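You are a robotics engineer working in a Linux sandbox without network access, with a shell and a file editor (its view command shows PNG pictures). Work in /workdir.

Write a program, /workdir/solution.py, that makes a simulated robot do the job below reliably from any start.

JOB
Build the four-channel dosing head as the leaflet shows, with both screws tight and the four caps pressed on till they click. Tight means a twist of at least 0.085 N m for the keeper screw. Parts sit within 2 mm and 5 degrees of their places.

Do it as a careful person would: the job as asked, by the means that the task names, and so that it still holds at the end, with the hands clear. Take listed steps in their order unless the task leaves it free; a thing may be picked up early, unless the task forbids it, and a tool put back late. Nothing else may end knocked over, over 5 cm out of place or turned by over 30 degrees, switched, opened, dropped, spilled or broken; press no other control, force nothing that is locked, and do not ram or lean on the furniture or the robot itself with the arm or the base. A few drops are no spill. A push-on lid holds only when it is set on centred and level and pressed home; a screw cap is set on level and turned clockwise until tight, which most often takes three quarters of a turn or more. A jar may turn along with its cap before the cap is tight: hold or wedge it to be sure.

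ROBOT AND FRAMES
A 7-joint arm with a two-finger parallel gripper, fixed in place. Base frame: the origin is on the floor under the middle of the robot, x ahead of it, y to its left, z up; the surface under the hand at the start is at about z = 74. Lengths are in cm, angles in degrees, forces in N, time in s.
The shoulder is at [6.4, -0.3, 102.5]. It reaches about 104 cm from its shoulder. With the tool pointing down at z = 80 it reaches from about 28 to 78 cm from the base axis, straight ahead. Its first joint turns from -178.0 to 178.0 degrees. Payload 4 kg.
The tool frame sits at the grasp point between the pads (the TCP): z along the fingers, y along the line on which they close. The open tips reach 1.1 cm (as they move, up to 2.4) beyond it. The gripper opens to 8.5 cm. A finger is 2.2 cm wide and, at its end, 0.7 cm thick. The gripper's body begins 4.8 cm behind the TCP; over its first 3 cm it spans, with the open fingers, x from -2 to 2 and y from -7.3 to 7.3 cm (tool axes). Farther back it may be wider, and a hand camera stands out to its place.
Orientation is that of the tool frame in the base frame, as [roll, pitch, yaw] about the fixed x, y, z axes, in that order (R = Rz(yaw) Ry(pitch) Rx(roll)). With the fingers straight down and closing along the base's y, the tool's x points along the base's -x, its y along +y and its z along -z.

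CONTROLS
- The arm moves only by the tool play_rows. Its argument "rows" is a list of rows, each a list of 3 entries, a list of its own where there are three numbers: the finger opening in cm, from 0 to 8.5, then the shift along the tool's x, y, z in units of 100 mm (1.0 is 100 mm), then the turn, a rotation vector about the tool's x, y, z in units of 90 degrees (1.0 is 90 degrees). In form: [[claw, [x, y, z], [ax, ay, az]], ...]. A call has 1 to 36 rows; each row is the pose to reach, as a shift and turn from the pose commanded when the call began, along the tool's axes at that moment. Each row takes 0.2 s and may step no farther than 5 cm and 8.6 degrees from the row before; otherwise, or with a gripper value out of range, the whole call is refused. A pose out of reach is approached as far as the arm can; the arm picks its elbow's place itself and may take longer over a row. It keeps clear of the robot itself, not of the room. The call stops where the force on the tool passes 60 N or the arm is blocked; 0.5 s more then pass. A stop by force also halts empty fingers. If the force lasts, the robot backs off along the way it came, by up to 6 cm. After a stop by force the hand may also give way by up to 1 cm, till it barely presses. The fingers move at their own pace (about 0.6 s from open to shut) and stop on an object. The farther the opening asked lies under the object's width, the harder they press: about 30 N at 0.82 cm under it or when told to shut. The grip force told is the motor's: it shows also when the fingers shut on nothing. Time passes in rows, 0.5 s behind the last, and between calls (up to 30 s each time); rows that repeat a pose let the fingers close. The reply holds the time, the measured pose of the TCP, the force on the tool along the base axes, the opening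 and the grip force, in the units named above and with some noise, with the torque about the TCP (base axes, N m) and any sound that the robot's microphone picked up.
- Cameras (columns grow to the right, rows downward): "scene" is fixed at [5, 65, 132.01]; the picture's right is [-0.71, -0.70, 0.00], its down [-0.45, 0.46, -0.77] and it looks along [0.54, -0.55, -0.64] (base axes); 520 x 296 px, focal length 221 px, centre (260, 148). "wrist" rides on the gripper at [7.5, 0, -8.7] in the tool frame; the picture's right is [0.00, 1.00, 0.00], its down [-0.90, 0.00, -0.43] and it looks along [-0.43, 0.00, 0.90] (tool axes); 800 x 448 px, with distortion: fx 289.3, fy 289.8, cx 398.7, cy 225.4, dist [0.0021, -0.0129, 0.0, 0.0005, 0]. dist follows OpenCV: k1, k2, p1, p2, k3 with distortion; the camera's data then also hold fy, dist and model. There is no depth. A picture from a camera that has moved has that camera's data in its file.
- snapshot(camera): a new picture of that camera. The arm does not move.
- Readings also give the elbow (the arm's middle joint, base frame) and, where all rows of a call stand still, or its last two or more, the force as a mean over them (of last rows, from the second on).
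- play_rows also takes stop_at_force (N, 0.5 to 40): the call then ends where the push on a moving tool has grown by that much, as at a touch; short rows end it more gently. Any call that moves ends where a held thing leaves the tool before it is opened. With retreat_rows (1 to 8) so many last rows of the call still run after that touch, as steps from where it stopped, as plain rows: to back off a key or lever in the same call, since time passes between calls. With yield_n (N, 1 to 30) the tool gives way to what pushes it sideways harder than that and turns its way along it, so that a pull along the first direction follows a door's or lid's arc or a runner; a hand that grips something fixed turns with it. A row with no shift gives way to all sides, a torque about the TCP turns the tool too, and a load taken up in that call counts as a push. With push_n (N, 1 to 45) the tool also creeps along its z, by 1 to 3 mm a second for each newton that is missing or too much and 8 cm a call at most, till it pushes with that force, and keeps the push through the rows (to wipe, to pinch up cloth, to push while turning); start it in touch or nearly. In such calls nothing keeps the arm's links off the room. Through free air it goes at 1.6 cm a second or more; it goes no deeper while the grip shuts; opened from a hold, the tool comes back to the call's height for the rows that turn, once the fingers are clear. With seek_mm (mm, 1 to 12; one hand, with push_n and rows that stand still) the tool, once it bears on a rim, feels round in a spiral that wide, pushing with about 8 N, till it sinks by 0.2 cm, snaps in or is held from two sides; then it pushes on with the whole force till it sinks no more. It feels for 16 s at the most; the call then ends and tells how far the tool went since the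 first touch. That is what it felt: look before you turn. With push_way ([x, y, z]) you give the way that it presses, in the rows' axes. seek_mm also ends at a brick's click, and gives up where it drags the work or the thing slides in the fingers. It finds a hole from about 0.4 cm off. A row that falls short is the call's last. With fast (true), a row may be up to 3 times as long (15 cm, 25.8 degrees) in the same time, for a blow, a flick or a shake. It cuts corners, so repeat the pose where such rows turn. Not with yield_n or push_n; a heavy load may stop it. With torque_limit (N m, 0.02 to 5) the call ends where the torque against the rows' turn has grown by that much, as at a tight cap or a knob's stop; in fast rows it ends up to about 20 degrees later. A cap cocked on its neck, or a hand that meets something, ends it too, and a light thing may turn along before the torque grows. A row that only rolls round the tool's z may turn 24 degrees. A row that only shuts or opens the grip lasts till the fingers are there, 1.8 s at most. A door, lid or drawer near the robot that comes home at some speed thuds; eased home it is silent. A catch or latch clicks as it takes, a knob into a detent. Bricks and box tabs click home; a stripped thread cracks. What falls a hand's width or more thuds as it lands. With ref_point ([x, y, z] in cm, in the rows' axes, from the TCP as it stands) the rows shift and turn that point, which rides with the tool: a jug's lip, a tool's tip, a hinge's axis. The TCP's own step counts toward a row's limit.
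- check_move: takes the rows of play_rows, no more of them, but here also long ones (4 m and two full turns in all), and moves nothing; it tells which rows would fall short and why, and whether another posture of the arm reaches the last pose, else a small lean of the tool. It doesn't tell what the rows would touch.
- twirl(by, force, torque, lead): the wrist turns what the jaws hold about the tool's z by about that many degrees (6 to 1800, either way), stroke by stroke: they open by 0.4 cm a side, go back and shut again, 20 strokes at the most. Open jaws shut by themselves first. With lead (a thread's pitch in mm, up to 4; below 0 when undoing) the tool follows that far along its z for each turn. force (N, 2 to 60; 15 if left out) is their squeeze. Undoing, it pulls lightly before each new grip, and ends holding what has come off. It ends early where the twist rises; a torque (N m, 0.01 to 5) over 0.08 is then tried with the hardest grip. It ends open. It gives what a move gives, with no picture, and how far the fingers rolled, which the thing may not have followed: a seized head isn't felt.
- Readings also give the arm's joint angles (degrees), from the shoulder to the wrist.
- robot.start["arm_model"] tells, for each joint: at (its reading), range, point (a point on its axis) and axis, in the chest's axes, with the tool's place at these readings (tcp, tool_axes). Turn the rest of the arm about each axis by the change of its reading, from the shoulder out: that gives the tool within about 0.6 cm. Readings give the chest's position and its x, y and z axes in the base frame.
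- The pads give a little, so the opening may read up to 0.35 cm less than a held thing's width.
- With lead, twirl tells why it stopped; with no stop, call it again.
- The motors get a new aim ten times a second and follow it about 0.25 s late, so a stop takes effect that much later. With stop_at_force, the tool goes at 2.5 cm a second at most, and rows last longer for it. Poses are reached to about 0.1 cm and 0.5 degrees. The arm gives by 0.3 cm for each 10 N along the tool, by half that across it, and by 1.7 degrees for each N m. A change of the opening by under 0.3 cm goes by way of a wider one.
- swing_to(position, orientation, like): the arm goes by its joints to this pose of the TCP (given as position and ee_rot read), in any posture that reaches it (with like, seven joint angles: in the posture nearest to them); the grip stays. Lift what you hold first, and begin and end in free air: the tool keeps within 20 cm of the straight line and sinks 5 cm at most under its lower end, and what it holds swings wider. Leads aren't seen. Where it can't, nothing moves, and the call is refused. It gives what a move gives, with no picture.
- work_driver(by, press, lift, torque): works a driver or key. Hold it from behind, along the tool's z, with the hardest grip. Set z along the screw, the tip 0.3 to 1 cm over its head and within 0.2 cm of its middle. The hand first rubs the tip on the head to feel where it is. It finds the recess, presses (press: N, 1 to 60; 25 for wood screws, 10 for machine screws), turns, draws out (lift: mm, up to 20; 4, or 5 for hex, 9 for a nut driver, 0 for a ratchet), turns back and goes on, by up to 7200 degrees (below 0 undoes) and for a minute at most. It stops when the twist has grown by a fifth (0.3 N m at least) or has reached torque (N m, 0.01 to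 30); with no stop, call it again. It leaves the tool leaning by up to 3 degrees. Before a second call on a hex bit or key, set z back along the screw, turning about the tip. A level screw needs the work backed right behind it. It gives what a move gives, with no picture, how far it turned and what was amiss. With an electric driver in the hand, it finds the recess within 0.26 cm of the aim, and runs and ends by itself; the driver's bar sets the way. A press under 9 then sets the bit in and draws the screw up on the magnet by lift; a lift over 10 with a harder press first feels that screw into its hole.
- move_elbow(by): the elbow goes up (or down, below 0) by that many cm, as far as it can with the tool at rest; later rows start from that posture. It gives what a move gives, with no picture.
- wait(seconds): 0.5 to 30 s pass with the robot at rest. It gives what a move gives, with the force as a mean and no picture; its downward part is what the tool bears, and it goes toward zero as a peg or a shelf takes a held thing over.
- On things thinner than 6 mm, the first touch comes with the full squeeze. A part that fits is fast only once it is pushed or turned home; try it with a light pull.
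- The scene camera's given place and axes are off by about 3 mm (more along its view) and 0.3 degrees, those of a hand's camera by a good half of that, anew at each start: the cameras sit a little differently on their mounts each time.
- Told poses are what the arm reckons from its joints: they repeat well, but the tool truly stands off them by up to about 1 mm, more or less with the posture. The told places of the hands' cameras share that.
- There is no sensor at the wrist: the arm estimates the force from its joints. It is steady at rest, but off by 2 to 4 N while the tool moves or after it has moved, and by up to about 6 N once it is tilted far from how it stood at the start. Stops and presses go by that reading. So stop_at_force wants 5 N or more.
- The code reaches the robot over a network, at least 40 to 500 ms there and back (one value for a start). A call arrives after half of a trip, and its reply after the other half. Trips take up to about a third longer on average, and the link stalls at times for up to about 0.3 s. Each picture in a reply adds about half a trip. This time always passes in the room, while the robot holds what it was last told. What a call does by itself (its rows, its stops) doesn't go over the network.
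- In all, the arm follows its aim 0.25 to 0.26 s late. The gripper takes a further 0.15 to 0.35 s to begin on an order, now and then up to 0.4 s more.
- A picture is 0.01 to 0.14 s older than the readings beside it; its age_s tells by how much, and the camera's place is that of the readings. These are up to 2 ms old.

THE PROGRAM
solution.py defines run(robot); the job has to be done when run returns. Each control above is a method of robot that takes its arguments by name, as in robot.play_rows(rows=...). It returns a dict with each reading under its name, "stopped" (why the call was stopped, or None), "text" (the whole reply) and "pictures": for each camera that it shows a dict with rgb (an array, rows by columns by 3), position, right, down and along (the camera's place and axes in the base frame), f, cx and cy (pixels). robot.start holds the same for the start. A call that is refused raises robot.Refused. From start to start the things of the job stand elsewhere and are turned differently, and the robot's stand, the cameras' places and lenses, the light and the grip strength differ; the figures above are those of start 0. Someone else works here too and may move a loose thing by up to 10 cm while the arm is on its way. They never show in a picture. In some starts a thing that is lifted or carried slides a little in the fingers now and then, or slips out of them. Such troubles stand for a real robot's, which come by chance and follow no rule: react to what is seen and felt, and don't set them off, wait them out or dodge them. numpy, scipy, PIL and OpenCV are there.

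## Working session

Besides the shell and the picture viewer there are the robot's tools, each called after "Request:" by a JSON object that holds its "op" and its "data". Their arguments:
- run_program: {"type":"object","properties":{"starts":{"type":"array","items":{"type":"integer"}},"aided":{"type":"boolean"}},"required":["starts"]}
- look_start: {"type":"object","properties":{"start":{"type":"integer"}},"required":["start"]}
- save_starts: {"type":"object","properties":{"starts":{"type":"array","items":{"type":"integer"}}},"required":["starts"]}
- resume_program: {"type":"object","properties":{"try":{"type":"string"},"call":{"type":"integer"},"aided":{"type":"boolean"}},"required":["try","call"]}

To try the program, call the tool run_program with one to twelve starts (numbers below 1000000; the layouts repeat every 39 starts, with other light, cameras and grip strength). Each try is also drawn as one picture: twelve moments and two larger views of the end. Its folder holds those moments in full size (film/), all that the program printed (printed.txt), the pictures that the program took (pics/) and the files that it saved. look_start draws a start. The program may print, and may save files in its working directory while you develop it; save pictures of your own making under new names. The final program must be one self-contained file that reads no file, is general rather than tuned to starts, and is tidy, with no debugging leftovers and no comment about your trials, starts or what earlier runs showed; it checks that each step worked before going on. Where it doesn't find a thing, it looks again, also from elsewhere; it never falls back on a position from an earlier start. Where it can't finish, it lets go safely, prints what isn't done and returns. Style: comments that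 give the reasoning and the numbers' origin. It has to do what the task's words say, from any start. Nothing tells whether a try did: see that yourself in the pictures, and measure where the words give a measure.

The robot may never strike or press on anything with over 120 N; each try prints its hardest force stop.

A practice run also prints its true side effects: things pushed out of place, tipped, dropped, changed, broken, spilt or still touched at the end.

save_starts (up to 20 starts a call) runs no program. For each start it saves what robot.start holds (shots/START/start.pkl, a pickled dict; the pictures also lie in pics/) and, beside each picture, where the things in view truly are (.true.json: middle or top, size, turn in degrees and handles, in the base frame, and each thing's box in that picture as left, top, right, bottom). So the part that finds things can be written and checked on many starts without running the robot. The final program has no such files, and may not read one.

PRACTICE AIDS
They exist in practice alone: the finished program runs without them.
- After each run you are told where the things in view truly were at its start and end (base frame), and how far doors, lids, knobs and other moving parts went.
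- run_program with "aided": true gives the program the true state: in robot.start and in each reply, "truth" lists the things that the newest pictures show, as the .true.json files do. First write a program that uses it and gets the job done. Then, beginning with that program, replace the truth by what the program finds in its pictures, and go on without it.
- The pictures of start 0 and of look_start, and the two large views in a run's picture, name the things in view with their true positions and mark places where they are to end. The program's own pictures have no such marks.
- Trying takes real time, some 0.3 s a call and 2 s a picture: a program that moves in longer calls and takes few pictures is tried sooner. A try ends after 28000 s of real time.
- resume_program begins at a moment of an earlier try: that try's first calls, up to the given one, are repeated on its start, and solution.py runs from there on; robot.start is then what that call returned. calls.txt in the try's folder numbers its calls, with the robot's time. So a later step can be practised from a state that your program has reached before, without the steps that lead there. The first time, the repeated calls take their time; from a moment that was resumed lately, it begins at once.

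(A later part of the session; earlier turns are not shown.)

```bash
cd /workdir; cat src/h_cell.py src/i_handle.py
```

```text
# ---------------------------------------------------------------- finding the way about the bench
TRAVEL = 17.5   # over the bench: 2 cm above the stand's rods, the highest thing but the leaflet
CARRY = 5.0     # above any small part, wherever it may have been put since the survey
GOOD_FIT = 0.6  # the share of an outline that must lie on edges; a true fit has 0.8 or more, a false one under 0.4


class Cell:
    """The arm at its bench: where things are, and how to get about between them."""
    STEP = 0.3
    AROUND_STAND = np.moveaxis(np.mgrid[-15:15.1:STEP, -9:9.1:STEP, -9.3:10:STEP], 0, -1)

    def __init__(self, robot):
        self.hand = Hand(robot)
        self.stand = self.bench = self.chart = None
        self.stock = None              # an earlier chart, to tell what has moved
        self.mounted = []              # the solids of what is on the stand, in its frame
        self.kind = self.held = None   # what was last gripped, and its frame in the tool's
        self.stand_distance = np.inf
        self.add_to_stand([BASE] + GANTRY)

    def add_to_stand(self, solids):
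        for solid in solids:
            distance = distance_from(solid, self.AROUND_STAND.reshape(-1, 3)).reshape(self.AROUND_STAND.shape[:3])
            self.stand_distance = np.minimum(self.stand_distance, distance)

    def on_stand(self, solids):
        return [self.stand.world(solid) for solid in solids]

    def floor_under(self, points):
        """The height of the bench, or of the stand's base, under points."""
        return self.bench.p[2] + BASE_HEIGHT * (np.abs(self.stand.local(points)) < BASE.max(0))[..., :2].all(-1)

    def stand_clearance(self, points):
        cells = (self.stand.local(points) - self.AROUND_STAND[0, 0, 0]) / self.STEP
        return ndimage.map_coordinates(self.stand_distance, cells.T, order=1, mode="nearest")

    def clearance(self, points):
        """How far points are from anything that stands on the bench."""
        return np.minimum(self.stand_clearance(points), self.chart.clearance(points) if self.chart else np.inf)

    def room(self, points):
        """How near the nearest of these points comes to anything, the bench included."""
        return min(self.clearance(points).min(), points[:, 2].min() - self.bench.p[2])

    def crowding(self, pose, gap):
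        """A cost for the hand in a pose: under 1 with room to spare, over TOO_TIGHT where it may touch something."""
        fingers, body = pose.world(finger_points(round(gap, 1))), pose.world(body_points(round(gap, 1)))
        return (10 * max(1.5 - self.room(body), 0) ** 2 + 60 * max(0.05 - self.stand_clearance(fingers).min(), 0)
                + 40 * (np.maximum(0.8 - self.clearance(fingers), 0) ** 2).mean())

    def probes(self):
        """Points all over the hand and what it holds, in the tool frame."""
        hand = self.hand
        points = hand_points(max(hand.gap, hand.opening))
        return np.r_[points, self.held.world(self.kind.points)] if hand.holding else points

    def travel(self, goal):
        """Up, across with 1.5 cm to spare, and down to a pose. Parts are carried no higher than need be."""
        hand, probes = self.hand, self.probes()

        def above(pose, height):
            z = self.bench.p[2] + height - (probes @ pose.R.T)[:, 2].min()
            return hand.within_reach(Frame(at_height(pose.p, max(z, pose.p[2])), pose.R))

        for height in np.arange(CARRY if hand.holding else TRAVEL, 32, 1.5):
            start, end = above(hand.pose, height), above(goal, height)
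            across = [start] + hand.arc(start, end) + [end]
            if all(self.room(q.world(probes)) > 1.5 for q in across):
                break
        hand.follow(straight(hand.pose, start, 3.0) + across + straight(end, goal, 2.5) + [goal])

    def way_out(self, pose, probes, ways):
        """Of the shifts out of a tight place, the shortest with room on it and straight up from its end; and that room."""
        def room(way):
            shifts = [way * f for f in (0.3, 0.6, 1.0)] + [way + UP * z for z in np.arange(1.0, 16, 1.5)]
            reached = self.hand.reaches(pose.shifted(way))
            return min([0.8] + [self.clearance(pose.world(probes) + shift).min() for shift in shifts]) - 2 * (not reached)

        way = max(ways, key=lambda way: room(way) - 0.02 * norm(way))
        return way, room(way)

    def find_stand(self):
        """Sweep the bench from well above till the stand shows; returns the picture that shows it."""
        hand = self.hand
        hand.line(Frame(at_height(hand.pose.p, max(hand.pose.p[2], 108)), hand.pose.R))
        for k, (radius, bearing) in enumerate([(58, 30), (58, -10), (58, 70), (58, -50), (46, 10), (46, 50), (46, -30)]):
            pose = camera_at(at_height(hand.shoulder + radius * flat(bearing), 117), bearing, 5)
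            if k == 0:
                hand.straighten(pose)
            else:
                hand.follow(hand.arc(hand.pose, pose) + [pose])
            view = hand.look()
            found = spot_stand(view)
            if found:
                stand, agree = fit([view], found[1], bare_beam_shape, (0.5, 0.5, 0, 0, 0, 2))
                if agree > GOOD_FIT:
                    away = stand.R[:, 1] @ (stand.p - hand.shoulder) > 0
                    self.stand = stand if away else Frame(stand.p, stand.R @ spin(180))
                    self.bench = self.stand.shifted(-UP * BEAM_HEIGHT)
                    return view
        raise Trouble("the stand is nowhere to be seen")

    def calibrate(self):
        """Touch the beam for its height, and learn from pictures all round it how the camera sits on its mount."""
        hand, views = self.hand, [self.find_stand()]
        for yaw in (55, 235):
            self.travel(Frame(self.stand.p + UP * 11, tool_down(self.stand.yaw + yaw)))
            views.append(hand.look())
        self.stand = fit(views, self.stand, bare_beam_shape, (0.5, 0.5, 0.3, 0, 0, 2))[0]
        hand.open(0)
        heights = []
        for yaw in (180, 0):
            # The camera lies along the beam, as it does for most parts; it clears the rods by 2 cm.
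            self.travel(Frame(self.stand.p + UP * (tip_reach(0) + 1.0), tool_down(self.stand.yaw + yaw)))
            views.append(hand.look())
            if not hand.feel(-UP * 1.8, 0.06, 5):
                raise Trouble("the beam is not where it seemed to be")
            heights.append(hand.pose.world([0, 0, tip_reach(0)])[2])
        self.stand = Frame(at_height(self.stand.p, np.mean(heights)), self.stand.R)
        self.stand, agree = fit(views, self.stand, bare_beam_shape, (1, 1, 0, 0, 0, 2), (0.45, 0.2, 0.12), (0.2,) * 6)
        if agree < GOOD_FIT or np.ptp(heights) > 0.25:
            raise Trouble("the pictures and touches of the stand do not agree")
        self.bench = self.stand.shifted(-UP * BEAM_HEIGHT)
        hand.fix = views[0].told.inverse() @ views[0].cam
        dbg("STATE", [self.stand.p.tolist(), self.stand.yaw, hand.fix.p.tolist(), rotvec(hand.fix.R).tolist()], round(agree, 2), np.ptp(heights))  #dbg

    def survey(self, shift=0.0):
        """Chart the bench from two rows of viewpoints, 41 cm over it; shift moves the viewpoints."""
        hand, views = self.hand, []
        hand.opening = WIDE_OPEN
        for x, y in ((-4, 13), (-26, 13), (-28, -9), (-10, -9), (12, -9), (34, -9), (36, 13), (18, 13)):
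            eye = self.bench.world([x + shift, y + shift, 41])
            poses = [camera_at(eye, hand.bearing(eye), pitch) for pitch in range(12, 60, 4)]
            self.travel(next((q for q in poses if hand.reaches(q)), poses[-1]))
            views.append(hand.look())
        hand.call("move_elbow", by=30)   # the elbow strays sideways over many moves
        self.chart = Chart(views, self.bench, self.on_stand(GANTRY + self.mounted))

    def take_stock(self):
        self.survey()
        self.stock = self.chart

    def look_past_load(self):
        """A picture in which the parts on the stand and in the hand are masked."""
        view = self.hand.look()
        view.hide(self.on_stand(self.mounted))
        if self.hand.holding:
            view.hide([(self.hand.pose @ self.held).world(solid) for solid in self.kind.solids])
        return view

    def stand_from_here(self):
        """Measure the stand from where the arm now is, which takes out the arm's own error there."""
        shape = beam_shape if self.mounted else bare_beam_shape
        stand, agree = fit([self.look_past_load()], self.stand, shape, (0.2, 0.2, 0, 0, 0, 0.5), (0.3, 0.15, 0.1))
        dbg("stand", round(agree, 2), self.stand.local(stand.p), round(stand.yaw - self.stand.yaw, 2))  #dbg
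        return stand if agree > GOOD_FIT else None

    def relocate_stand(self):
        """The stand is loose and may have been shifted: look for its base, from over both ends of the beam."""
        hand, views = self.hand, []
        for side in (-1, 1):
            eye = self.stand.world([side * 5, 0, 30])
            self.travel(hand.within_reach(camera_at(eye, self.stand.yaw + 90 * (1 - side), 10)))
            views.append(self.look_past_load())
        stand, near = self.stand, np.arange(-10, 10.1, 0.4)
        for _ in range(3):   # each round sees the outline more nearly from where the camera truly is
            stand, agree = fit(views, stand, base_shape, (0.4, 0.4, 0, 0, 0, 1.5), (0.7, 0.35, 0.2))
            if agree > 0.85:
                break
            turned = [stand @ Frame([0, 0, 0], spin(yaw)) for yaw in range(-30, 31, 2)]
            stand = search(views, turned, grid(near, near, [0]), base_shape)[0]
        dbg("relocated", round(agree, 2), self.stand.local(stand.p), round(stand.yaw - self.stand.yaw, 2))  #dbg
        # The long sides alone make up 0.7 of the outline, so more must agree. A shift under 0.3 cm is taken out at each part.
        if agree > 0.85 and max(norm(stand.world([x, 0, 0]) - self.stand.world([x, 0, 0])) for x in SCREW_HOLES) > 0.3:
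            self.stand = stand


# ---------------------------------------------------------------- picking up and putting down
MARGIN = 1.2      # the fingers open this much wider than what they take or leave
TOO_TIGHT = 8.0   # the crowding of a hand whose body is 0.6 cm from something


class Handler(Cell):
    def __init__(self, robot):
        super().__init__(robot)
        self.source = None  # where the last upright part was taken from
        self.sure = False   # whether the held part was taken standing, which places it best in the fingers
        self.taken = []     # the places that have been emptied since the last survey
        self.astray = False   # whether a part may be somewhere else than the chart has it

    def grasp_pose(self, kind, part, yaw, pitch, offset):
        """The tool's pose for a grip given in the part's frame, and how far it had to be raised to clear the floor."""
        R = part.R @ tool_down(yaw, pitch)
        # The pads square a slab that is rolled by up to 11 degrees against them, so the hand can stay more level.
        R = R @ turn([-np.clip(np.degrees(np.arcsin(R[2, 1])), -8, 8) * np.sign(R[2, 2]), 0, 0])
        depth = min(kind.depth, kind.floor - HALF_PAD * abs(np.sin(np.radians(pitch))))   # a leaning tip dips with one corner
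        tips = part.world([offset, 0, -depth])
        lowest = tips[2] - np.abs(R[2, :2]) @ [HALF_PAD, (kind.width + MARGIN) / 2 + 0.7]
        raised = max(self.floor_under(tips) + 0.03 - lowest, 0)
        return Frame(tips + UP * raised - R[:, 2] * tip_reach(kind.width), R), raised

    def choose_grip(self, kind, part):
        """The grip that the arm reaches, with the most room round the hand and the least lean."""
        hand, costs = self.hand, {}
        for yaw, pitch, offset in itertools.product(range(0, 360, 10 if kind.round else 180), kind.pitches, kind.offsets):
            pose, raised = self.grasp_pose(kind, part, yaw, pitch, offset)
            over_rod = pitch > 15 and offset * flat(yaw)[0] < 0   # on the stand, such a hand would lean onto a rod
            if hand.reaches(pose) and hand.reaches(pose.shifted(UP * max(kind.stroke + 1, 4))) and not over_rod:
                costs[yaw, pitch, offset] = (self.crowding(pose, kind.width + MARGIN) + 10 * raised + (pitch / 12) ** 2
                                             + abs(offset) / 2 + (hand.posture(pose)[6] / 150) ** 2)
        grip = min(costs, key=costs.get, default=None)
        dbg("grip", grip, costs.get(grip))  #dbg
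        return grip if grip and self.room(self.grasp_pose(kind, part, *grip)[0].world(body_points(3.0))) > 0 else None

    def overlook(self, part, grasp):
        """A pose near the grasp from which the camera looks straight down on the part."""
        aside, probes = at_height(part.p - grasp.world(CAMERA), 0), self.probes()
        for height in range(6, 24, 2):
            pose = self.hand.within_reach(grasp.shifted(aside + UP * height))
            if all(self.room(q.world(probes)) > 1.5 for q in straight(pose, grasp.shifted(UP * height), 2.0) + [pose]):
                break
        return pose

    def resting(self, kind, part):
        """Two pictures give a height to 0.3 cm only; a level part that is so near a known support rests on it."""
        floor = self.floor_under(part.p)
        for z in np.add(kind.rest, [floor] if floor > self.bench.p[2] else [floor, floor + REST_HEIGHT]):
            if abs(part.p[2] - z) < 0.45 and angle(part.R[:, 2], UP) < 6 and abs(part.R[2, 0]) < 0.02:
                return Frame(at_height(part.p, z), spin(part.yaw))
        return part

    def take_hold(self, kind, part, point):
        """Shut the fingers on a point of a part; they centre it and square the part to their pads."""
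        held = self.hand.pose.inverse() @ part
        R = held.R @ spin(heading(held.R[1]) - 90) if kind.round else held.R
        pinched = held.world(point) * [1, 0, 1]
        across = np.abs(R[1, :2 if kind.long else 3]).argmax()
        R = shortest_turn(R[:, across], vec(0, np.sign(R[1, across]), 0)) @ R
        self.kind, self.held, self.sure = kind, Frame(pinched - R @ point, R), False
        if not self.astray:   # what it has hidden so far is not new
            for view in self.stock.views:
                view.hide([part.world(solid) for solid in kind.solids])
        return self.hand.grip()

    def pick(self, kind, part):
        """Measure an upright part from close by and take it. Returns False if it is not there like that."""
        hand = self.hand
        self.chart.forget(part.world(kind.points))
        self.taken.append(part.p)
        grip = self.choose_grip(kind, part)
        if grip is None:
            return False
        hand.opening = kind.width + MARGIN
        self.travel(self.overlook(part, self.grasp_pose(kind, part, *grip)[0]))
        above = hand.look()
        part, agree = fit([above], part, kind.shape, kind.slack, kind.reaches)
        dbg("above", round(agree, 2), part.p, rotvec(part.R).round(1), "INVERTED" * int(kind.upside_down([above], part)))  #dbg
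        if agree < GOOD_FIT or kind.upside_down([above], part):
            return False
        hover = self.grasp_pose(kind, part, *grip)[0].shifted(UP * (3.0 + kind.top / 2))
        over = hand.within_reach(Frame(at_height(hover.p, hand.pose.p[2]), hover.R))
        hand.follow(straight(hand.pose, over, 2.5) + straight(over, hover, 2.5) + [hover])
        near = hand.look()
        if fit([near], part, kind.shape, kind.slack, (0.3, 0.12))[1] < GOOD_FIT - 0.1:
            dbg("not near", fit([near], part, kind.shape, kind.slack, (0.3, 0.12))[1])  #dbg
            return False
        part = self.resting(kind, fit([above, near], part, kind.shape, kind.slack, (0.3, 0.12))[0])
        truth(kind.name, part)  #dbg
        grasp = self.grasp_pose(kind, part, *grip)[0]
        hand.land(grasp.shifted(UP * (kind.depth + 0.5)), vec(0, 0, 2), 0.09)
        hand.feel(UP * (grasp.p[2] - hand.pose.p[2]), 0.15, 7)
        deep_enough = hand.pose.p[2] - grasp.p[2] < kind.depth / 2
        if not (deep_enough and self.take_hold(kind, part, vec(grip[2], 0, 0)) and -0.4 < hand.gap - kind.width < 0.4):
            dbg("bad grip", deep_enough, hand.gap)  #dbg
            self.release(kind.width)
            return False
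        self.source, self.sure = hand.pose @ self.held, True
        dbg("gripped", hand.gap, self.held.p, hand.reply["ft_force"])  #dbg
        hand.rise(kind.stroke + 1.0, 1.0)
        return True

    def release(self, width):
        self.hand.open(min(width + MARGIN, WIDE_OPEN))
        self.hand.rise(4.0, 1.0)

    def best_yaw(self, kind, held, target, yaws):
        """The yaw about its own axis at which a held part is best lowered to a target, and the cost of that."""
        hand, gap = self.hand, max(kind.width, self.hand.gap * self.hand.holding) + MARGIN

        def cost(yaw):
            pose = target @ Frame([0, 0, 0], spin(yaw)) @ held.inverse()
            if not (hand.reaches(pose) and hand.reaches(pose.shifted(UP * (kind.stroke + 2)))):
                return np.inf
            return max(self.crowding(pose.shifted(UP * z), gap) for z in (0, 3, 6)) + 0.3 * (hand.posture(pose)[6] / 150) ** 2

        return min((cost(yaw), yaw) for yaw in yaws)[::-1]

    def pose_for(self, target):
        return target @ self.held.inverse()

    def lower(self, target):
        """Feel the held part down into a place. Returns whether it got there; if not, it is drawn out again."""
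        hand, kind, goal = self.hand, self.kind, self.pose_for(target)
        along_pads = unit(np.cross(goal.R[:, 1], UP))

        def short():
            return hand.pose.p[2] - goal.p[2]

        def home():
            return short() < kind.shortfall or hand.clicked

        def poke(aside):
            if short() < kind.stroke + 0.6:
                hand.rise(kind.stroke + 0.8 - short(), 0.5)
            hand.land(goal.shifted(UP * (kind.stroke + 0.8) + along_pads * aside), self.held.world([0, 0, -kind.length]))
            # The edges that it may catch on come within the first 2.8 cm, so that stretch goes slowly.
            if not hand.feel(-UP * min(short() + 0.3, 2.8), 0.08, 6) and short() > 0.3:
                hand.feel(-UP * (short() + 0.3), 0.16, 6)
            dbg("down", round(short(), 2), bool(hand.reply["stopped"]), aside)  #dbg
            return short()

        # The pads centre a part across them but not along them. Feeling round on a flat rim would swing a long
        # part in the fingers, so one that is not surely placed is first tried at a few places along them.
        hand.clicked = False
        left = {aside: poke(aside) for aside in (0, 0.27, -0.27, 0.54, -0.54, 0.81, -0.81)[:1 if self.sure else 5 + 2 * kind.long] if not home()}
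        if len(left) > 1 and not home():
            poke(np.mean([aside for aside in left if left[aside] < min(left.values()) + 0.15]))
        for _ in range(2):
            if not home():
                hand.play([hand.pose] * 3, push_n=8, seek_mm=3, push_way=(-hand.pose.R[2]).tolist())
                dbg("seek", round(short(), 2))  #dbg
                hand.feel(-UP * max(short() + 0.3, 0.1), 0.12, 7)
                dbg("down", round(short(), 2), bool(hand.reply["stopped"]))  #dbg
        if home():
            return True
        hand.rise(kind.stroke + 1.5 - short(), 0.5)
        self.sure = False
        return False

    def inspect_driver(self, goal):
        """Hold the driver over bare wood, turned as for the goal, and measure where its tip is in the fingers.

        Returns whether the tip itself showed: the handle hides it once the driver has slid or swung a little."""
        hand, R = self.hand, goal.R
        probes, eye = self.probes() @ R.T, R @ CAMERA
        end = self.held.world(grid((-1, 1), (-1, 1), (-1, 0, 2)) + DRIVER.tip) @ R.T
        rays = (end - eye) / np.maximum(eye[2] - end[:, 2:], 3.0)

        def clutter(p):
            behind = [p + eye + rays * (p[2] + eye[2] - self.bench.p[2] - h) for h in (0.3, 2, 4)]
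            return (10 * np.maximum(2.0 - self.clearance(np.concatenate(behind)), 0).mean()
                    - 10 * self.chart.bare[self.chart.cell(behind[0])].mean() + (norm(p - hand.pose.p) + norm(p - goal.p) + p[2]) / 25)

        # The spots keep away from the bench's front edge.
        spots = self.bench.world(grid(range(-30, 31, 3), range(0, 19, 3), np.array([6, 12, 18]) - probes[:, 2].min()))
        spot = next((p for p in sorted(spots, key=clutter) if hand.reaches(Frame(p, R)) and self.room(p + probes) > 2), None)
        self.travel(goal.shifted(UP * (DRIVER.stroke + 4)) if spot is None else Frame(spot, R))
        view, axes = hand.look(), np.abs(self.held.R.T)
        was = self.held  #dbg
        # It may have slid or swung between the pads, but not across them; last, its shaft is fitted by itself.
        for shape, slack, reaches, least in (
                (DRIVER.whole_shape, np.r_[axes @ (0.25, 0.03, 0.25), axes @ (1, 6 if self.sure else 1.5, 1)], (0.9, 0.5, 0.25, 0.12), GOOD_FIT - 0.15),
                (DRIVER.tip_shape, (0, 0, 0, 1, 1.5, 0), (0.4, 0.2, 0.1), GOOD_FIT)):
            part, agree = fit([view], hand.pose @ self.held, shape, slack, reaches)
            if agree > least:
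                self.held = hand.pose.inverse() @ part
            dbg("inspected", round(agree, 2), was.local(self.held.p), rotvec(was.R.T @ self.held.R).round(1))  #dbg
        truth(DRIVER.name, hand.pose @ self.held)  #dbg
        return agree > least
```

```bash
cd /workdir; cat src/j_stray.py
```

```text
# ---------------------------------------------------------------- parts that have fallen or been moved
LEANS = range(-45, 66)   # how far the hand can lean near the bench: toward its camera's side till that would touch
DRIVER_TIP = vec(0, 0, tip_reach(DRIVER.width) - DRIVER.depth + DRIVER.length)   # in the tool frame, when it is well held
Grip = collections.namedtuple("Grip", "cost pose width opening point")   # width: what it spans; point: where it pinches


class Retriever(Handler):
    def __init__(self, robot):
        super().__init__(robot)
        self.destination = None   # where the part that is being fetched has to go
        self.may_stay = False     # whether one that has dropped right into that place is left there
        self.tried = []           # the poses in which the hand has gone for that part without getting it
        self.pushed = []          # and those from which it has pushed it
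        self.driver_home = None   # how the driver stood in its holder, while it is out

    def obtain(self, kind):
        """Get a part of this kind into the fingers, held so that it can be set in upright, unless it may stay."""
        if not self.astray and self.pick_sighted(kind):
            return
        self.astray = True
        for shift in (0, -5, 4):
            self.survey(shift)
            self.taken = []
            likely, unlikely = self.leads(kind, compare=shift == 0)
            if (any(self.retrieve(kind, lump.place, lump.way, 2) for lump in likely)
                    or shift == 0 and self.destination and self.retrieve(kind, self.destination.world(kind.blob), self.destination.yaw, 1)
                    or self.pick_sighted(kind)
                    or any(self.retrieve(kind, lump.place, lump.way, 1) for lump in unlikely)):
                self.astray = False
                return
        raise Unfinished("no %s can be found that the hand could take" % kind.name)

    def pick_sighted(self, kind):
        """Take a part that the chart shows as it came; one that has just gone from there is not looked for twice."""
        sighted = [part for part in kind.sightings(self.chart) if all(norm((part.p - p)[:2]) > 1.0 for p in self.taken)]
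        return any(self.pick(kind, part) for part in sighted[:3 if self.astray else 1])

    def leads(self, kind, compare):
        """Lumps of a part's colour: those that are surely new since the reference survey, and less likely ones."""
        chart, mounted = self.chart, self.on_stand(self.mounted)
        shares = [materials(view.rgb)[kind.material] for view in chart.views]
        new = chart.lumps([share * view.changes(old, self.bench.p[2] + 1.5) * compare
                           for share, view, old in zip(shares, chart.views, self.stock.views)])
        size = np.ptp(kind.points, axis=0).max()
        alike = [lump for lump in chart.lumps([share * view.outside(mounted) for share, view in zip(shares, chart.views)])
                 if size / 3 - 3 < lump.size < size + 1.5 and lump.place[2] < self.bench.p[2] + 3
                 and chart.open_bench[chart.cell(lump.place)] and all(norm(lump.place - other.place) > 1.0 for other in new[:3])]
        dbg("leads", [(l.place.round(1).tolist(), round(l.vote, 2)) for l in new[:4]], len(alike))  #dbg
        alltruth(kind.name)  #dbg
        # A lump that is really there mostly gets a vote of 0.75 or more; rays that cross by chance get under 0.7.
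        return [lump for lump in new[:3] if lump.vote > 0.7], [lump for lump in new[:3] if lump.vote <= 0.7] + alike[:3]

    def viewpoints(self, place):
        """Poses from which the camera has a clear line to a place, from well different sides, the best first."""
        options = []
        for zenith, azimuth, distance in itertools.product((8, 25, 42), range(0, 360, 30), (19, 24, 29)):
            line = flat(azimuth) * np.sin(np.radians(zenith)) + UP * np.cos(np.radians(zenith))
            blocked = max(0.7 - self.clearance(place + np.outer(np.arange(2.8, 16, 0.5), line)).min(), 0)
            # 15 degrees from the fingers' way is the middle of what the camera sees beside them.
            for yaw, pitch in ((azimuth + 180, 15 + zenith), (azimuth, 15 - zenith)):
                pose = camera_at(place + line * distance, yaw, pitch)
                if self.hand.reaches(pose) and self.room(pose.world(hand_points(WIDE_OPEN))) > 2.0:
                    options.append((4 * blocked + zenith / 100 + distance / 30 + abs(pitch) / 150, line, pose))
        while options:
            _, taken, pose = min(options, key=lambda option: option[0])
            options = [option for option in options if angle(option[1], taken) > 28]
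            yield pose

    def examine(self, kind, place, way, rounds):
        """Look closely at a place, from three sides a round; returns the frame of the part that lies there, or None."""
        hand, poses = self.hand, self.viewpoints(place)
        hand.opening = WIDE_OPEN
        views = []
        for _ in range(rounds):
            for pose in itertools.islice(poses, 3):
                self.travel(pose)
                views.append(hand.look())
                views[-1].hide([solid for solid in self.on_stand(GANTRY + self.mounted) if solid[:, 2].max() > place[2] + 1])
            if len(views) > 1:
                match, part = self.recognise(kind, views[-3:], place, way)
                dbg("examined", round(match, 2), len(views[-3:]), part.p, part.R[:, 2], np.array([f[0] for f in self.families]))  #dbg
                truth(kind.name, part)  #dbg
                if match > kind.least_match:
                    return kind.settled(views, part)
        return None

    def recognise(self, kind, views, place, way):
        """The pose in which a part best explains pictures of a place, as (share of its outline that agrees, frame)."""
        near, corners = np.arange(-1.5, 1.51, 0.3), np.concatenate(kind.solids)
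        floors = set(self.floor_under(place + grid((-1, 1), (-1, 1), (0,))))

        def there(attitudes):
            return [Frame(place - R @ kind.blob, R) for R in attitudes]

        on_floor = [Frame(at_height(part.p, z - (corners @ part.R.T)[:, 2].min()), part.R)
                    for part in there(kind.lyings(way)) for z in floors]
        found = []
        # Any pose at all fits a little better than the true one with fewer freedoms; the handicap makes up for that.
        for frames, heights, shape, shifts, turns, handicap in (
                (there(kind.uprights(way)), np.arange(-1.2, 1.21, 0.3), kind.shape, (0.3, 0.3, 0.3), (0, 0, 6), 0),
                (on_floor, [0], kind.whole_shape, (0.3, 0.3, 0.02), (0.5, 0.5, 6), 0),
                (there(kind.leanings(way)), (-1.0, -0.6, -0.2, 0.2), kind.whole_shape, (0.3, 0.3, 0.3), (6, 6, 6), 0.08)):
            ranked = search(views, frames, grid(near, near, heights), shape)
            unlike_the_best = [part for part in ranked if norm(rotvec(part.R.T @ ranked[0].R)) > 60]
            for part in ranked[:1] + unlike_the_best[:1]:
                if kind.along == 0:   # a slab's lump may be any piece of it
                    part = search(views, [part @ Frame([x, 0, 0]) for x in np.arange(-8, 8.1, 0.25)], np.zeros((1, 3)), shape)[0]
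                axes = np.abs(part.R.T)
                part = fit(views, part, shape, np.r_[axes @ shifts, axes @ turns * [1, 1, not kind.round]], (0.5, 0.25, 0.12))[0]
                sunk = part.world(corners)[:, 2].min() < self.bench.p[2] - 0.5
                mounted = np.mean(self.stand_clearance(part.world(kind.core)) < 0) > 0.5   # that is another part
                found.append((0.0 if sunk or mounted else kind.match(views, part, shape) - handicap, part))
        self.families = found  #dbg
        return max(found, key=lambda guess: guess[0])

    def rated(self, part, point, R, at, width, cost):
        """The grip that has a part's point at a place between the pads; None if it is out of reach or has no room."""
        pose = Frame(part.world(point) - R @ at, R)
        if width + MARGIN > WIDE_OPEN or not self.hand.reaches(pose):
            return None
        fingers = pose.world(finger_points(round(width, 1)))
        lift = max(self.floor_under(part.world(point)) + 0.08 - fingers[:, 2].min(), 0)
        lift += next((z for z in (0, 0.15, 0.3) if self.stand_clearance(fingers + UP * (lift + z)).min() > 0.05), 0)
        pose = pose.shifted(UP * lift)
        # In a tight place the fingers open just wide enough for the pictures' error.
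        for margin, risk in ((MARGIN, 0), (0.6, 2)):
            crowding = self.crowding(pose, width + margin)
            if crowding < TOO_TIGHT:
                return Grip(cost + crowding + risk + 4 * self.was_tried(pose), pose, width, width + margin, point)
        return None

    def was_tried(self, pose):
        """Whether the hand has been within 1.5 cm and 26 degrees of this pose in vain."""
        return any(norm(pose.p - old.p) < 1.5 and np.trace(pose.R.T @ old.R) > 2.8 for old in self.tried + self.pushed)

    def way_in(self, grip):
        """The way back from just over a grip, along the fingers or straight up, to where the hand can come down."""
        ways = [-grip.pose.R[:, 2] * distance for distance in (3, 6, 9, 12)] + [UP * 3]
        return self.way_out(grip.pose.shifted(UP * 0.8), hand_points(grip.opening), ways)

    def first_feasible(self, grips):
        return next((grip for grip in sorted(filter(None, grips), key=lambda grip: grip.cost) if self.way_in(grip)[1] > 0.1), None)

    def righting_grip(self, kind, part):
        """A grip on a lying part's head, leaning toward its tip: it then takes a moderate lean to hold it upright."""
        axis, grips = part.R[:, 2], []
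        across = unit(np.cross(axis, UP))
        width = np.ptp(kind.head[0] @ part.R.T @ across)
        for pitch in range(kind.least_pitch, 85, 4):
            R = shortest_turn(unit(at_height(axis, 0)), axis) @ tool_down(heading(-axis), pitch)
            # The axis leaves the pads through their end, as far up it as lets their low corner clear the floor.
            at = vec((kind.width / 2 - 0.05) / np.sin(np.radians(pitch)) - HALF_PAD, 0, tip_reach(width))
            grips.append(self.rated(part, -UP * kind.pinch, R, at, width, abs(pitch - 57) / 10))
        return self.first_feasible(grips)

    def shifting_grip(self, kind, part):
        """Any grip by which a fallen part can be got out and laid down elsewhere; a plain one if there is room."""
        axis = part.R[:, kind.along]
        pitches = (-30, -24, -18, -12, 0, 12, 25, 40, 50, 57, 64, 70)

        def grips(rolls, offsets):
            for (rank, point), yaw, pitch, roll in itertools.product(enumerate(kind.holds), range(0, 360, 10), pitches, rolls):
                R = spin(heading(axis) + yaw) @ turn([roll, 0, 0]) @ tool_down(0, pitch)
                skew = np.degrees(np.arcsin(min(abs(R[:, 1] @ axis), 1)))
                # The closing pads swing a skew part into line; a short one may also be taken end to end.
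                if skew <= kind.most_skew:
                    # The point lies on the pads' level chord 0.7 cm above their low corner, offset from its middle.
                    sin, cos = np.sin(np.radians(abs(pitch) + 0.01)), np.cos(np.radians(pitch))
                    first, last = -0.7 * sin / cos, min(0.7 * cos / sin, (2 * HALF_PAD - 0.7 * sin) / cos)
                    for along in (first + last) / 2 + np.multiply(offsets, last - first):
                        x, z = np.copysign(1, pitch) * (along * cos + 0.7 * sin - HALF_PAD), along * sin - 0.7 * cos
                        spanned = (kind.points - point) @ part.R.T @ R + [x, 0, z]
                        width = 2 * np.abs(spanned[(np.abs(spanned[:, 0]) < HALF_PAD + 0.3) & (spanned[:, 2] < 0.5), 1]).max()
                        cost = ((skew if kind.long else min(skew, 100 - skew)) / 25) ** 2 + abs(pitch) / 40 + abs(roll) / 10 + min(rank, 2)
                        # A part that stands on its head has to be tipped over by a change of the hand's lean.
                        cost += (axis[2] < -0.9) * max(90 - max(pitch - LEANS[0], LEANS[-1] - pitch), 0) / 8
                        if not ((spanned[:, 2] < -6.0) & (np.abs(spanned[:, 0] - 3) < 8)).any():   # the palm and the camera
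                            yield self.rated(part, point, R, vec(x, 0, z + tip_reach(width)), width, cost)

        return self.first_feasible(grips([0], [0])) or self.first_feasible(grips([0, -12, 12], [0, -0.27, 0.27]))

    def snatch(self, kind, part, grip):
        """Take a fallen part, and draw it out from under whatever is over it."""
        hand, way = self.hand, self.way_in(grip)[0]
        dbg("snatch", round(grip.cost, 2), yaw_and_lean(grip.pose.R), round(grip.width, 2), grip.point, way, np.round(hand.posture(grip.pose)))  #dbg
        self.tried.append(grip.pose)
        hand.opening = grip.opening
        self.travel(grip.pose.shifted(UP * 0.8 + way))
        if hand.feel(grip.pose.p + UP * 0.8 - hand.pose.p, 0.3, 9):
            raise Trouble("something is in the way of the fingers")
        # The floor is felt for, as the part's height is known less well; the tips reach farther as they shut.
        growth = (tip_reach(kind.width if grip.width < 5.5 else grip.width) - tip_reach(hand.opening)) * -grip.pose.R[2, 2]
        if hand.feel(grip.pose.p - UP * (0.35 + growth) - hand.pose.p, 0.08, 5):
            hand.rise(0.12 + growth)
            dbg("touched", hand.pose.p - grip.pose.p)  #dbg
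            if hand.pose.p[2] - grip.pose.p[2] > 0.65:
                raise Trouble("the fingers do not get down beside the %s" % kind.name)
            part = part.shifted(UP * np.clip(hand.pose.p[2] - grip.pose.p[2], -0.4, 0.1))
        if not self.take_hold(kind, part, grip.point):
            hand.open(grip.opening)
            raise Trouble("the fingers missed the %s" % kind.name)
        self.tried.pop()
        dbg("snatched", hand.gap, hand.reply["ft_force"])  #dbg
        hand.rise(0.7, 0.3)
        back = -flat(yaw_and_lean(hand.pose.R)[0])
        ways = [UP, way] + [turned @ back * distance for turned in map(spin, (0, 45, -45, 180)) for distance in (3, 6, 9)]
        hand.feel(self.way_out(hand.pose, self.probes(), ways)[0], 0.3, 12)
        truth(kind.name, hand.pose @ self.held, look=True)  #dbg

    def tightness(self, kind, part):
        """The crowding of the plainest grip on a part, were it lying on the floor."""
        yaw = heading(part.R[:, kind.along])
        places = [at_height(p, self.floor_under(p) + 0.1 + tip_reach(kind.width)) for p in part.world(kind.holds)]
        return min(self.crowding(Frame(p, tool_down(yaw + turned)), kind.width + MARGIN) for p in places for turned in (0, 180))

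    def shifts_to_room(self, kind, part, enough):
        """Free ways to shift a part to less than enough tightness, as (way, length), the best first."""
        points, shifts = part.world(kind.points), []

        def perils(points):
            """The share of the points that are sunk in something, and how near they are to the bench's edge."""
            return vec(np.mean(self.clearance(points + UP * 0.4) < -0.1), self.chart.brink[self.chart.cell(points)].mean())

        # The chart's outlines are some 0.4 cm too wide, so a part may seem to be sunk in what it lies against.
        allowed = perils(points) + 0.03
        for way in map(flat, heading(part.R[:, kind.along]) + np.arange(0, 360, 15)):
            for length in (1.5, 3, 4.5, 6, 8, 10, 12, 15):
                there = points + way * length
                if (perils(there) > allowed).any():
                    break
                tightness = self.tightness(kind, part.shifted(way * length))
                glancing = kind.long * (way @ part.R[:, 2]) ** 2   # a rod that is pushed end-on mostly swerves
                if tightness < enough:
                    shifts.append((np.log(tightness + 1) + length / 20 + 1.5 * glancing, way, length))
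                if self.floor_under(there.mean(0) - way * 1.5) < self.floor_under(points.mean(0)):
                    break   # it has dropped off the stand's base
        return [(way, length) for _, way, length in sorted(shifts, key=lambda shift: shift[0])]

    def best_push(self, kind, part, enough):
        """A way to make such a shift with the driver's shaft, as (the tool's first pose, the shift), or None."""
        points, shaft = part.world(kind.points), np.outer(np.arange(0, 7.5, 0.3), UP)
        leans = [turn(flat(side) * lean) for lean in (0, 12, 24, 35, 45) for side in range(0, 360, 30 if lean else 360)]
        for (way, length), aside, point, lean in itertools.product(
                self.shifts_to_room(kind, part, enough), (0, 0.55, -0.55), part.world(kind.holds), leans):
            tip = at_height(point, max(self.floor_under(point) + 0.3, point[2] - 0.45)) + aside * np.cross(way, UP)
            line = tip + shaft @ lean.T
            # The shaft, 0.23 cm in radius, starts 0.35 cm behind the first of the part that lies in its way.
            apart = line[:8, None] - points
            ahead = apart @ way
            met = (apart ** 2).sum(-1) - ahead ** 2 < 0.33 ** 2
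            line = line - way * (ahead[met].max(initial=-99) + 0.58)
            steps = np.outer(np.linspace(0, length, 2 + int(length / 0.5)), way)
            swept = (line + steps[:, None]).reshape(-1, 3)
            if (not met.any() or (self.floor_under(swept) > swept[:, 2]).any() or self.chart.clearance(swept).min() < 0
                    or self.stand_clearance(swept + UP * 0.3).min() < 0.45):
                continue
            for R in (lean @ tool_down(yaw) for yaw in range(0, 360, 30)):
                start = Frame(line[0] - R @ DRIVER_TIP, R)
                poses = [start.shifted(step) for step in steps[::3]] + [start.shifted(steps[i] - R[:, 2] * 9) for i in (0, -1)]
                if not self.was_tried(start) and all(self.hand.reaches(q) and self.crowding(q, DRIVER.width) < 3 for q in poses):
                    return start, way * length
        return None

    def best_drag(self, kind, part, enough):
        """A way to make such a shift with the shut fingertips on a slab's face, as best_push gives it."""
        if kind.along != 0 or abs(part.R[2, 2]) < 0.98:
            return None
        for (way, length), point, pitch, yaw in itertools.product(
                self.shifts_to_room(kind, part, enough), part.world(kind.holds), (0, 12, -12, 25, -25, 40), range(0, 360, 30)):
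            R = tool_down(yaw, pitch)
            start = Frame(point + UP * kind.length / 2 - R @ vec(-np.sign(pitch) * HALF_PAD, 0, tip_reach(0)), R)
            poses = [start.shifted(way * along + UP * z) for z in (0, 4, 8) for along in (0, length / 2, length)]
            if not self.was_tried(start) and all(self.hand.reaches(q) and self.crowding(q, 0.0) < 3 for q in poses):
                return start, way * length
        return None

    def drag(self, start, shift):
        """Draw a slab along under the fingertips: they cling to it better than it does to the bench."""
        hand = self.hand
        dbg("drag", self.bench.local(start.p), shift @ self.bench.R, yaw_and_lean(start.R), np.round(hand.posture(start)))  #dbg
        self.pushed.append(start)
        hand.opening = 0.0
        self.travel(start.shifted(UP * 1.5))
        hand.feel(-UP * 2.0, 0.08, 5)
        dbg("drag from", hand.pose.p - start.p, hand.reply["ft_force"])  #dbg
        hand.play(straight(hand.pose, hand.pose.shifted(shift), 0.45), push_n=6, push_way=(-hand.pose.R[2]).tolist())
        dbg("dragged", hand.pose.p - start.p - shift, hand.reply["ft_force"])  #dbg
        hand.rise(2.0, 0.5)

    def shift_out(self, kind, part, enough):
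        """Drag or push a part to where there is more room. Returns whether that could be tried."""
        drag = self.best_drag(kind, part, enough)
        if drag:
            self.drag(*drag)
            return True
        push = kind is not DRIVER and self.best_push(kind, part, enough)
        return bool(push) and self.fish(*push)

    def fish(self, start, shift):
        """Push a part with the driver, which goes in and out along its shaft. Returns False if the driver is not at hand."""
        hand, back = self.hand, -9 * start.R[:, 2]
        dbg("fish", self.bench.local(start.world(DRIVER_TIP)), shift @ self.bench.R, yaw_and_lean(start.R), np.round(hand.posture(start)))  #dbg
        if not self.pick_sighted(DRIVER):
            return False
        self.driver_home = self.source
        self.pushed.append(start)
        self.inspect_driver(Frame(start.p, tool_down(hand.bearing(start.p))))
        start = start.shifted(start.R @ (DRIVER_TIP - self.held.world(DRIVER.tip)))
        self.travel(start.shifted(back))
        hand.land(start.shifted(back * 0.9), DRIVER_TIP, 0.1)
        hand.feel(start.p - hand.pose.p, 0.2, 5)
        dbg("fish in", hand.pose.p - start.p, hand.reply["ft_force"])  #dbg
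        hand.feel(shift, 0.2, 6.5)
        dbg("fished", hand.pose.p - start.p - shift, hand.reply["ft_force"])  #dbg
        hand.feel(back, 0.5, 12)
        return True

    def free_place(self, rise, usable):
        """The nearest open spot where the held part can be put down with its long axis so far above level."""
        hand, kind, chart = self.hand, self.kind, self.chart

        def misfit(pitch):
            return abs(90 - angle(tool_down(0, pitch) @ self.held.R[:, kind.along], UP) - rise) + abs(pitch) / 100

        # A slab that was taken on its edge is let go leaning by more than the 23 degrees at which it topples.
        on_edge = kind.along == 0 and abs(self.held.R[1, 2]) > 0.7
        attitude = turn([32 * on_edge, 0, 0]) @ tool_down(0, min(LEANS, key=misfit)) @ self.held.R
        spots = [p for p in chart.points[::12, ::12].reshape(-1, 3) if chart.elbow_room[chart.cell(p)] > 3.5]
        for spot in sorted(spots, key=lambda p: norm(p - hand.pose.p) - 2 * min(chart.elbow_room[chart.cell(p)], 8)):
            for yaw in sorted(range(0, 360, 20), key=lambda yaw: abs(wrap(yaw))):
                R = spin(yaw_and_lean(hand.pose.R)[0] + yaw) @ attitude
                part = Frame(spot - UP * (kind.points @ R.T)[:, 2].min(), R)
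                pose = self.pose_for(part)
                if (chart.elbow_room[chart.cell(part.world(kind.points))].min() > 2 and hand.reaches(pose) and hand.posture(pose)[1] < 72
                        and hand.reaches(pose.shifted(UP * 5)) and self.crowding(pose, hand.gap + MARGIN) < 4 + 4 * on_edge and usable(part)):
                    dbg("free place", self.bench.local(part.p), np.round(hand.posture(pose)))  #dbg
                    return part
        raise Trouble("there is no room to put the %s down" % kind.name)

    def laid_flat(self, kind, part):
        """How a part comes to lie that is let go on its side."""
        R = lying(heading(part.R[:, 2]), kind.rise)
        return Frame(at_height(part.p, self.floor_under(part.p) - (kind.points @ R.T)[:, 2].min()), R)

    def lay_aside(self, standing):
        """Put the held part down on open bench, standing or lying, where it can be taken anew."""
        hand, kind = self.hand, self.kind
        if standing or kind.along == 0:
            place = self.free_place(90 * (kind.along == 2), lambda part: hand.reaches(Frame(part.p + UP * 8, tool_down(hand.bearing(part.p)))))
        else:
            place = self.free_place(kind.rise, lambda part: self.can_be_righted(kind, self.laid_flat(kind, part)))
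        self.travel(self.pose_for(place).shifted(UP * 1.8))
        hand.feel(-UP * 2.3, 0.08, 5)
        dbg("set down", hand.pose.p - self.pose_for(place).p, hand.reply["stopped"])  #dbg
        truth(kind.name, hand.pose @ self.held, look=True)  #dbg
        self.release(hand.gap)
        return place

    def can_be_righted(self, kind, part):
        """A righting grip; for a long part, one in which it can go straight to its place."""
        grip = self.righting_grip(kind, part)
        if grip and kind.long and self.destination:
            if self.best_yaw(kind, grip.pose.inverse() @ part, self.destination, range(0, 360, 10))[1] > TOO_TIGHT:
                return None
        return grip

    def in_place(self, kind, part):
        off = self.destination.local(part.p)
        square = kind.round or abs(part.R[:, 0] @ self.destination.R[:, 1]) < 0.03
        return kind.is_upright(part) and square and norm(off[:2]) < 0.3 and abs(off[2]) < max(kind.shortfall, 0.8)

    def fallen_grip(self, kind, part, either_end):
        """How to take a fallen part, as (the part, a grip or None, whether the grip stands it up)."""
        lies = kind.along == 2 and abs(part.R[2, 2]) < 0.9
        ends = [part] + [kind.reversed(part)] * either_end if lies else []
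        righting = next(((end, grip, True) for end in ends for grip in [self.can_be_righted(kind, end)] if grip), None)
        # That grip pinches the very end of the head, which takes a firm floor under the part.
        corners = part.world(np.concatenate(kind.solids))
        head = corners[:len(kind.head[0])]
        if righting and (head[:, 2] - self.floor_under(head)).min() < 0.4:
            return righting
        shifting = self.shifting_grip(kind, part)
        return righting if righting and not shifting else (part, shifting, False)

    def retrieve(self, kind, place, way, rounds):
        """Take up the part at a place, however it lies. Returns False if none is there, or none that can be taken.

        A long part is held so that it can go in as it is; any other is first stood on the bench."""
        part = self.examine(kind, place, way, rounds)
        if part is None:
            return False
        if self.may_stay and self.in_place(kind, part):
            return True
        for turns in range(7):
            upright = kind.is_upright(part)
            if upright and self.pick(kind, self.resting(kind, part)):
                return True
            if upright and kind.long:
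                break
            self.chart.forget(part.world(kind.points), self.stock)
            # A lying cap shows nothing of which end is open; that is seen once it stands.
            part, grip, righting = self.fallen_grip(kind, part, either_end=kind is CAP and turns == 0)
            # Grips that cost over 6 hold only half of the time, so a push comes first; what has failed counts against itself.
            good = grip and grip.cost + 2 * (len(self.tried) - len(self.pushed)) < 6
            if not good and self.shift_out(kind, part, min(self.tightness(kind, part) - 3, 5) if grip else np.inf):
                raise Trouble("the %s first had to be shifted out of a tight place" % kind.name)
            if grip is None:
                break
            self.snatch(kind, part, grip)
            if righting and kind.long:
                return True
            place = self.lay_aside(standing=righting or upright)
            part = self.examine(kind, place.world(kind.blob), place.yaw, 2)
            if part is None:
                raise Trouble("the %s is not where it was put" % kind.name)
            if kind is CAP and max(abs(part.R[2, 2]), abs(place.R[2, 2])) < 0.7 and part.R[:, 2] @ place.R[:, 2] < 0:
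                part = kind.reversed(part)
        if turns:
            raise Trouble("the %s could not be set right" % kind.name)
        return False
```

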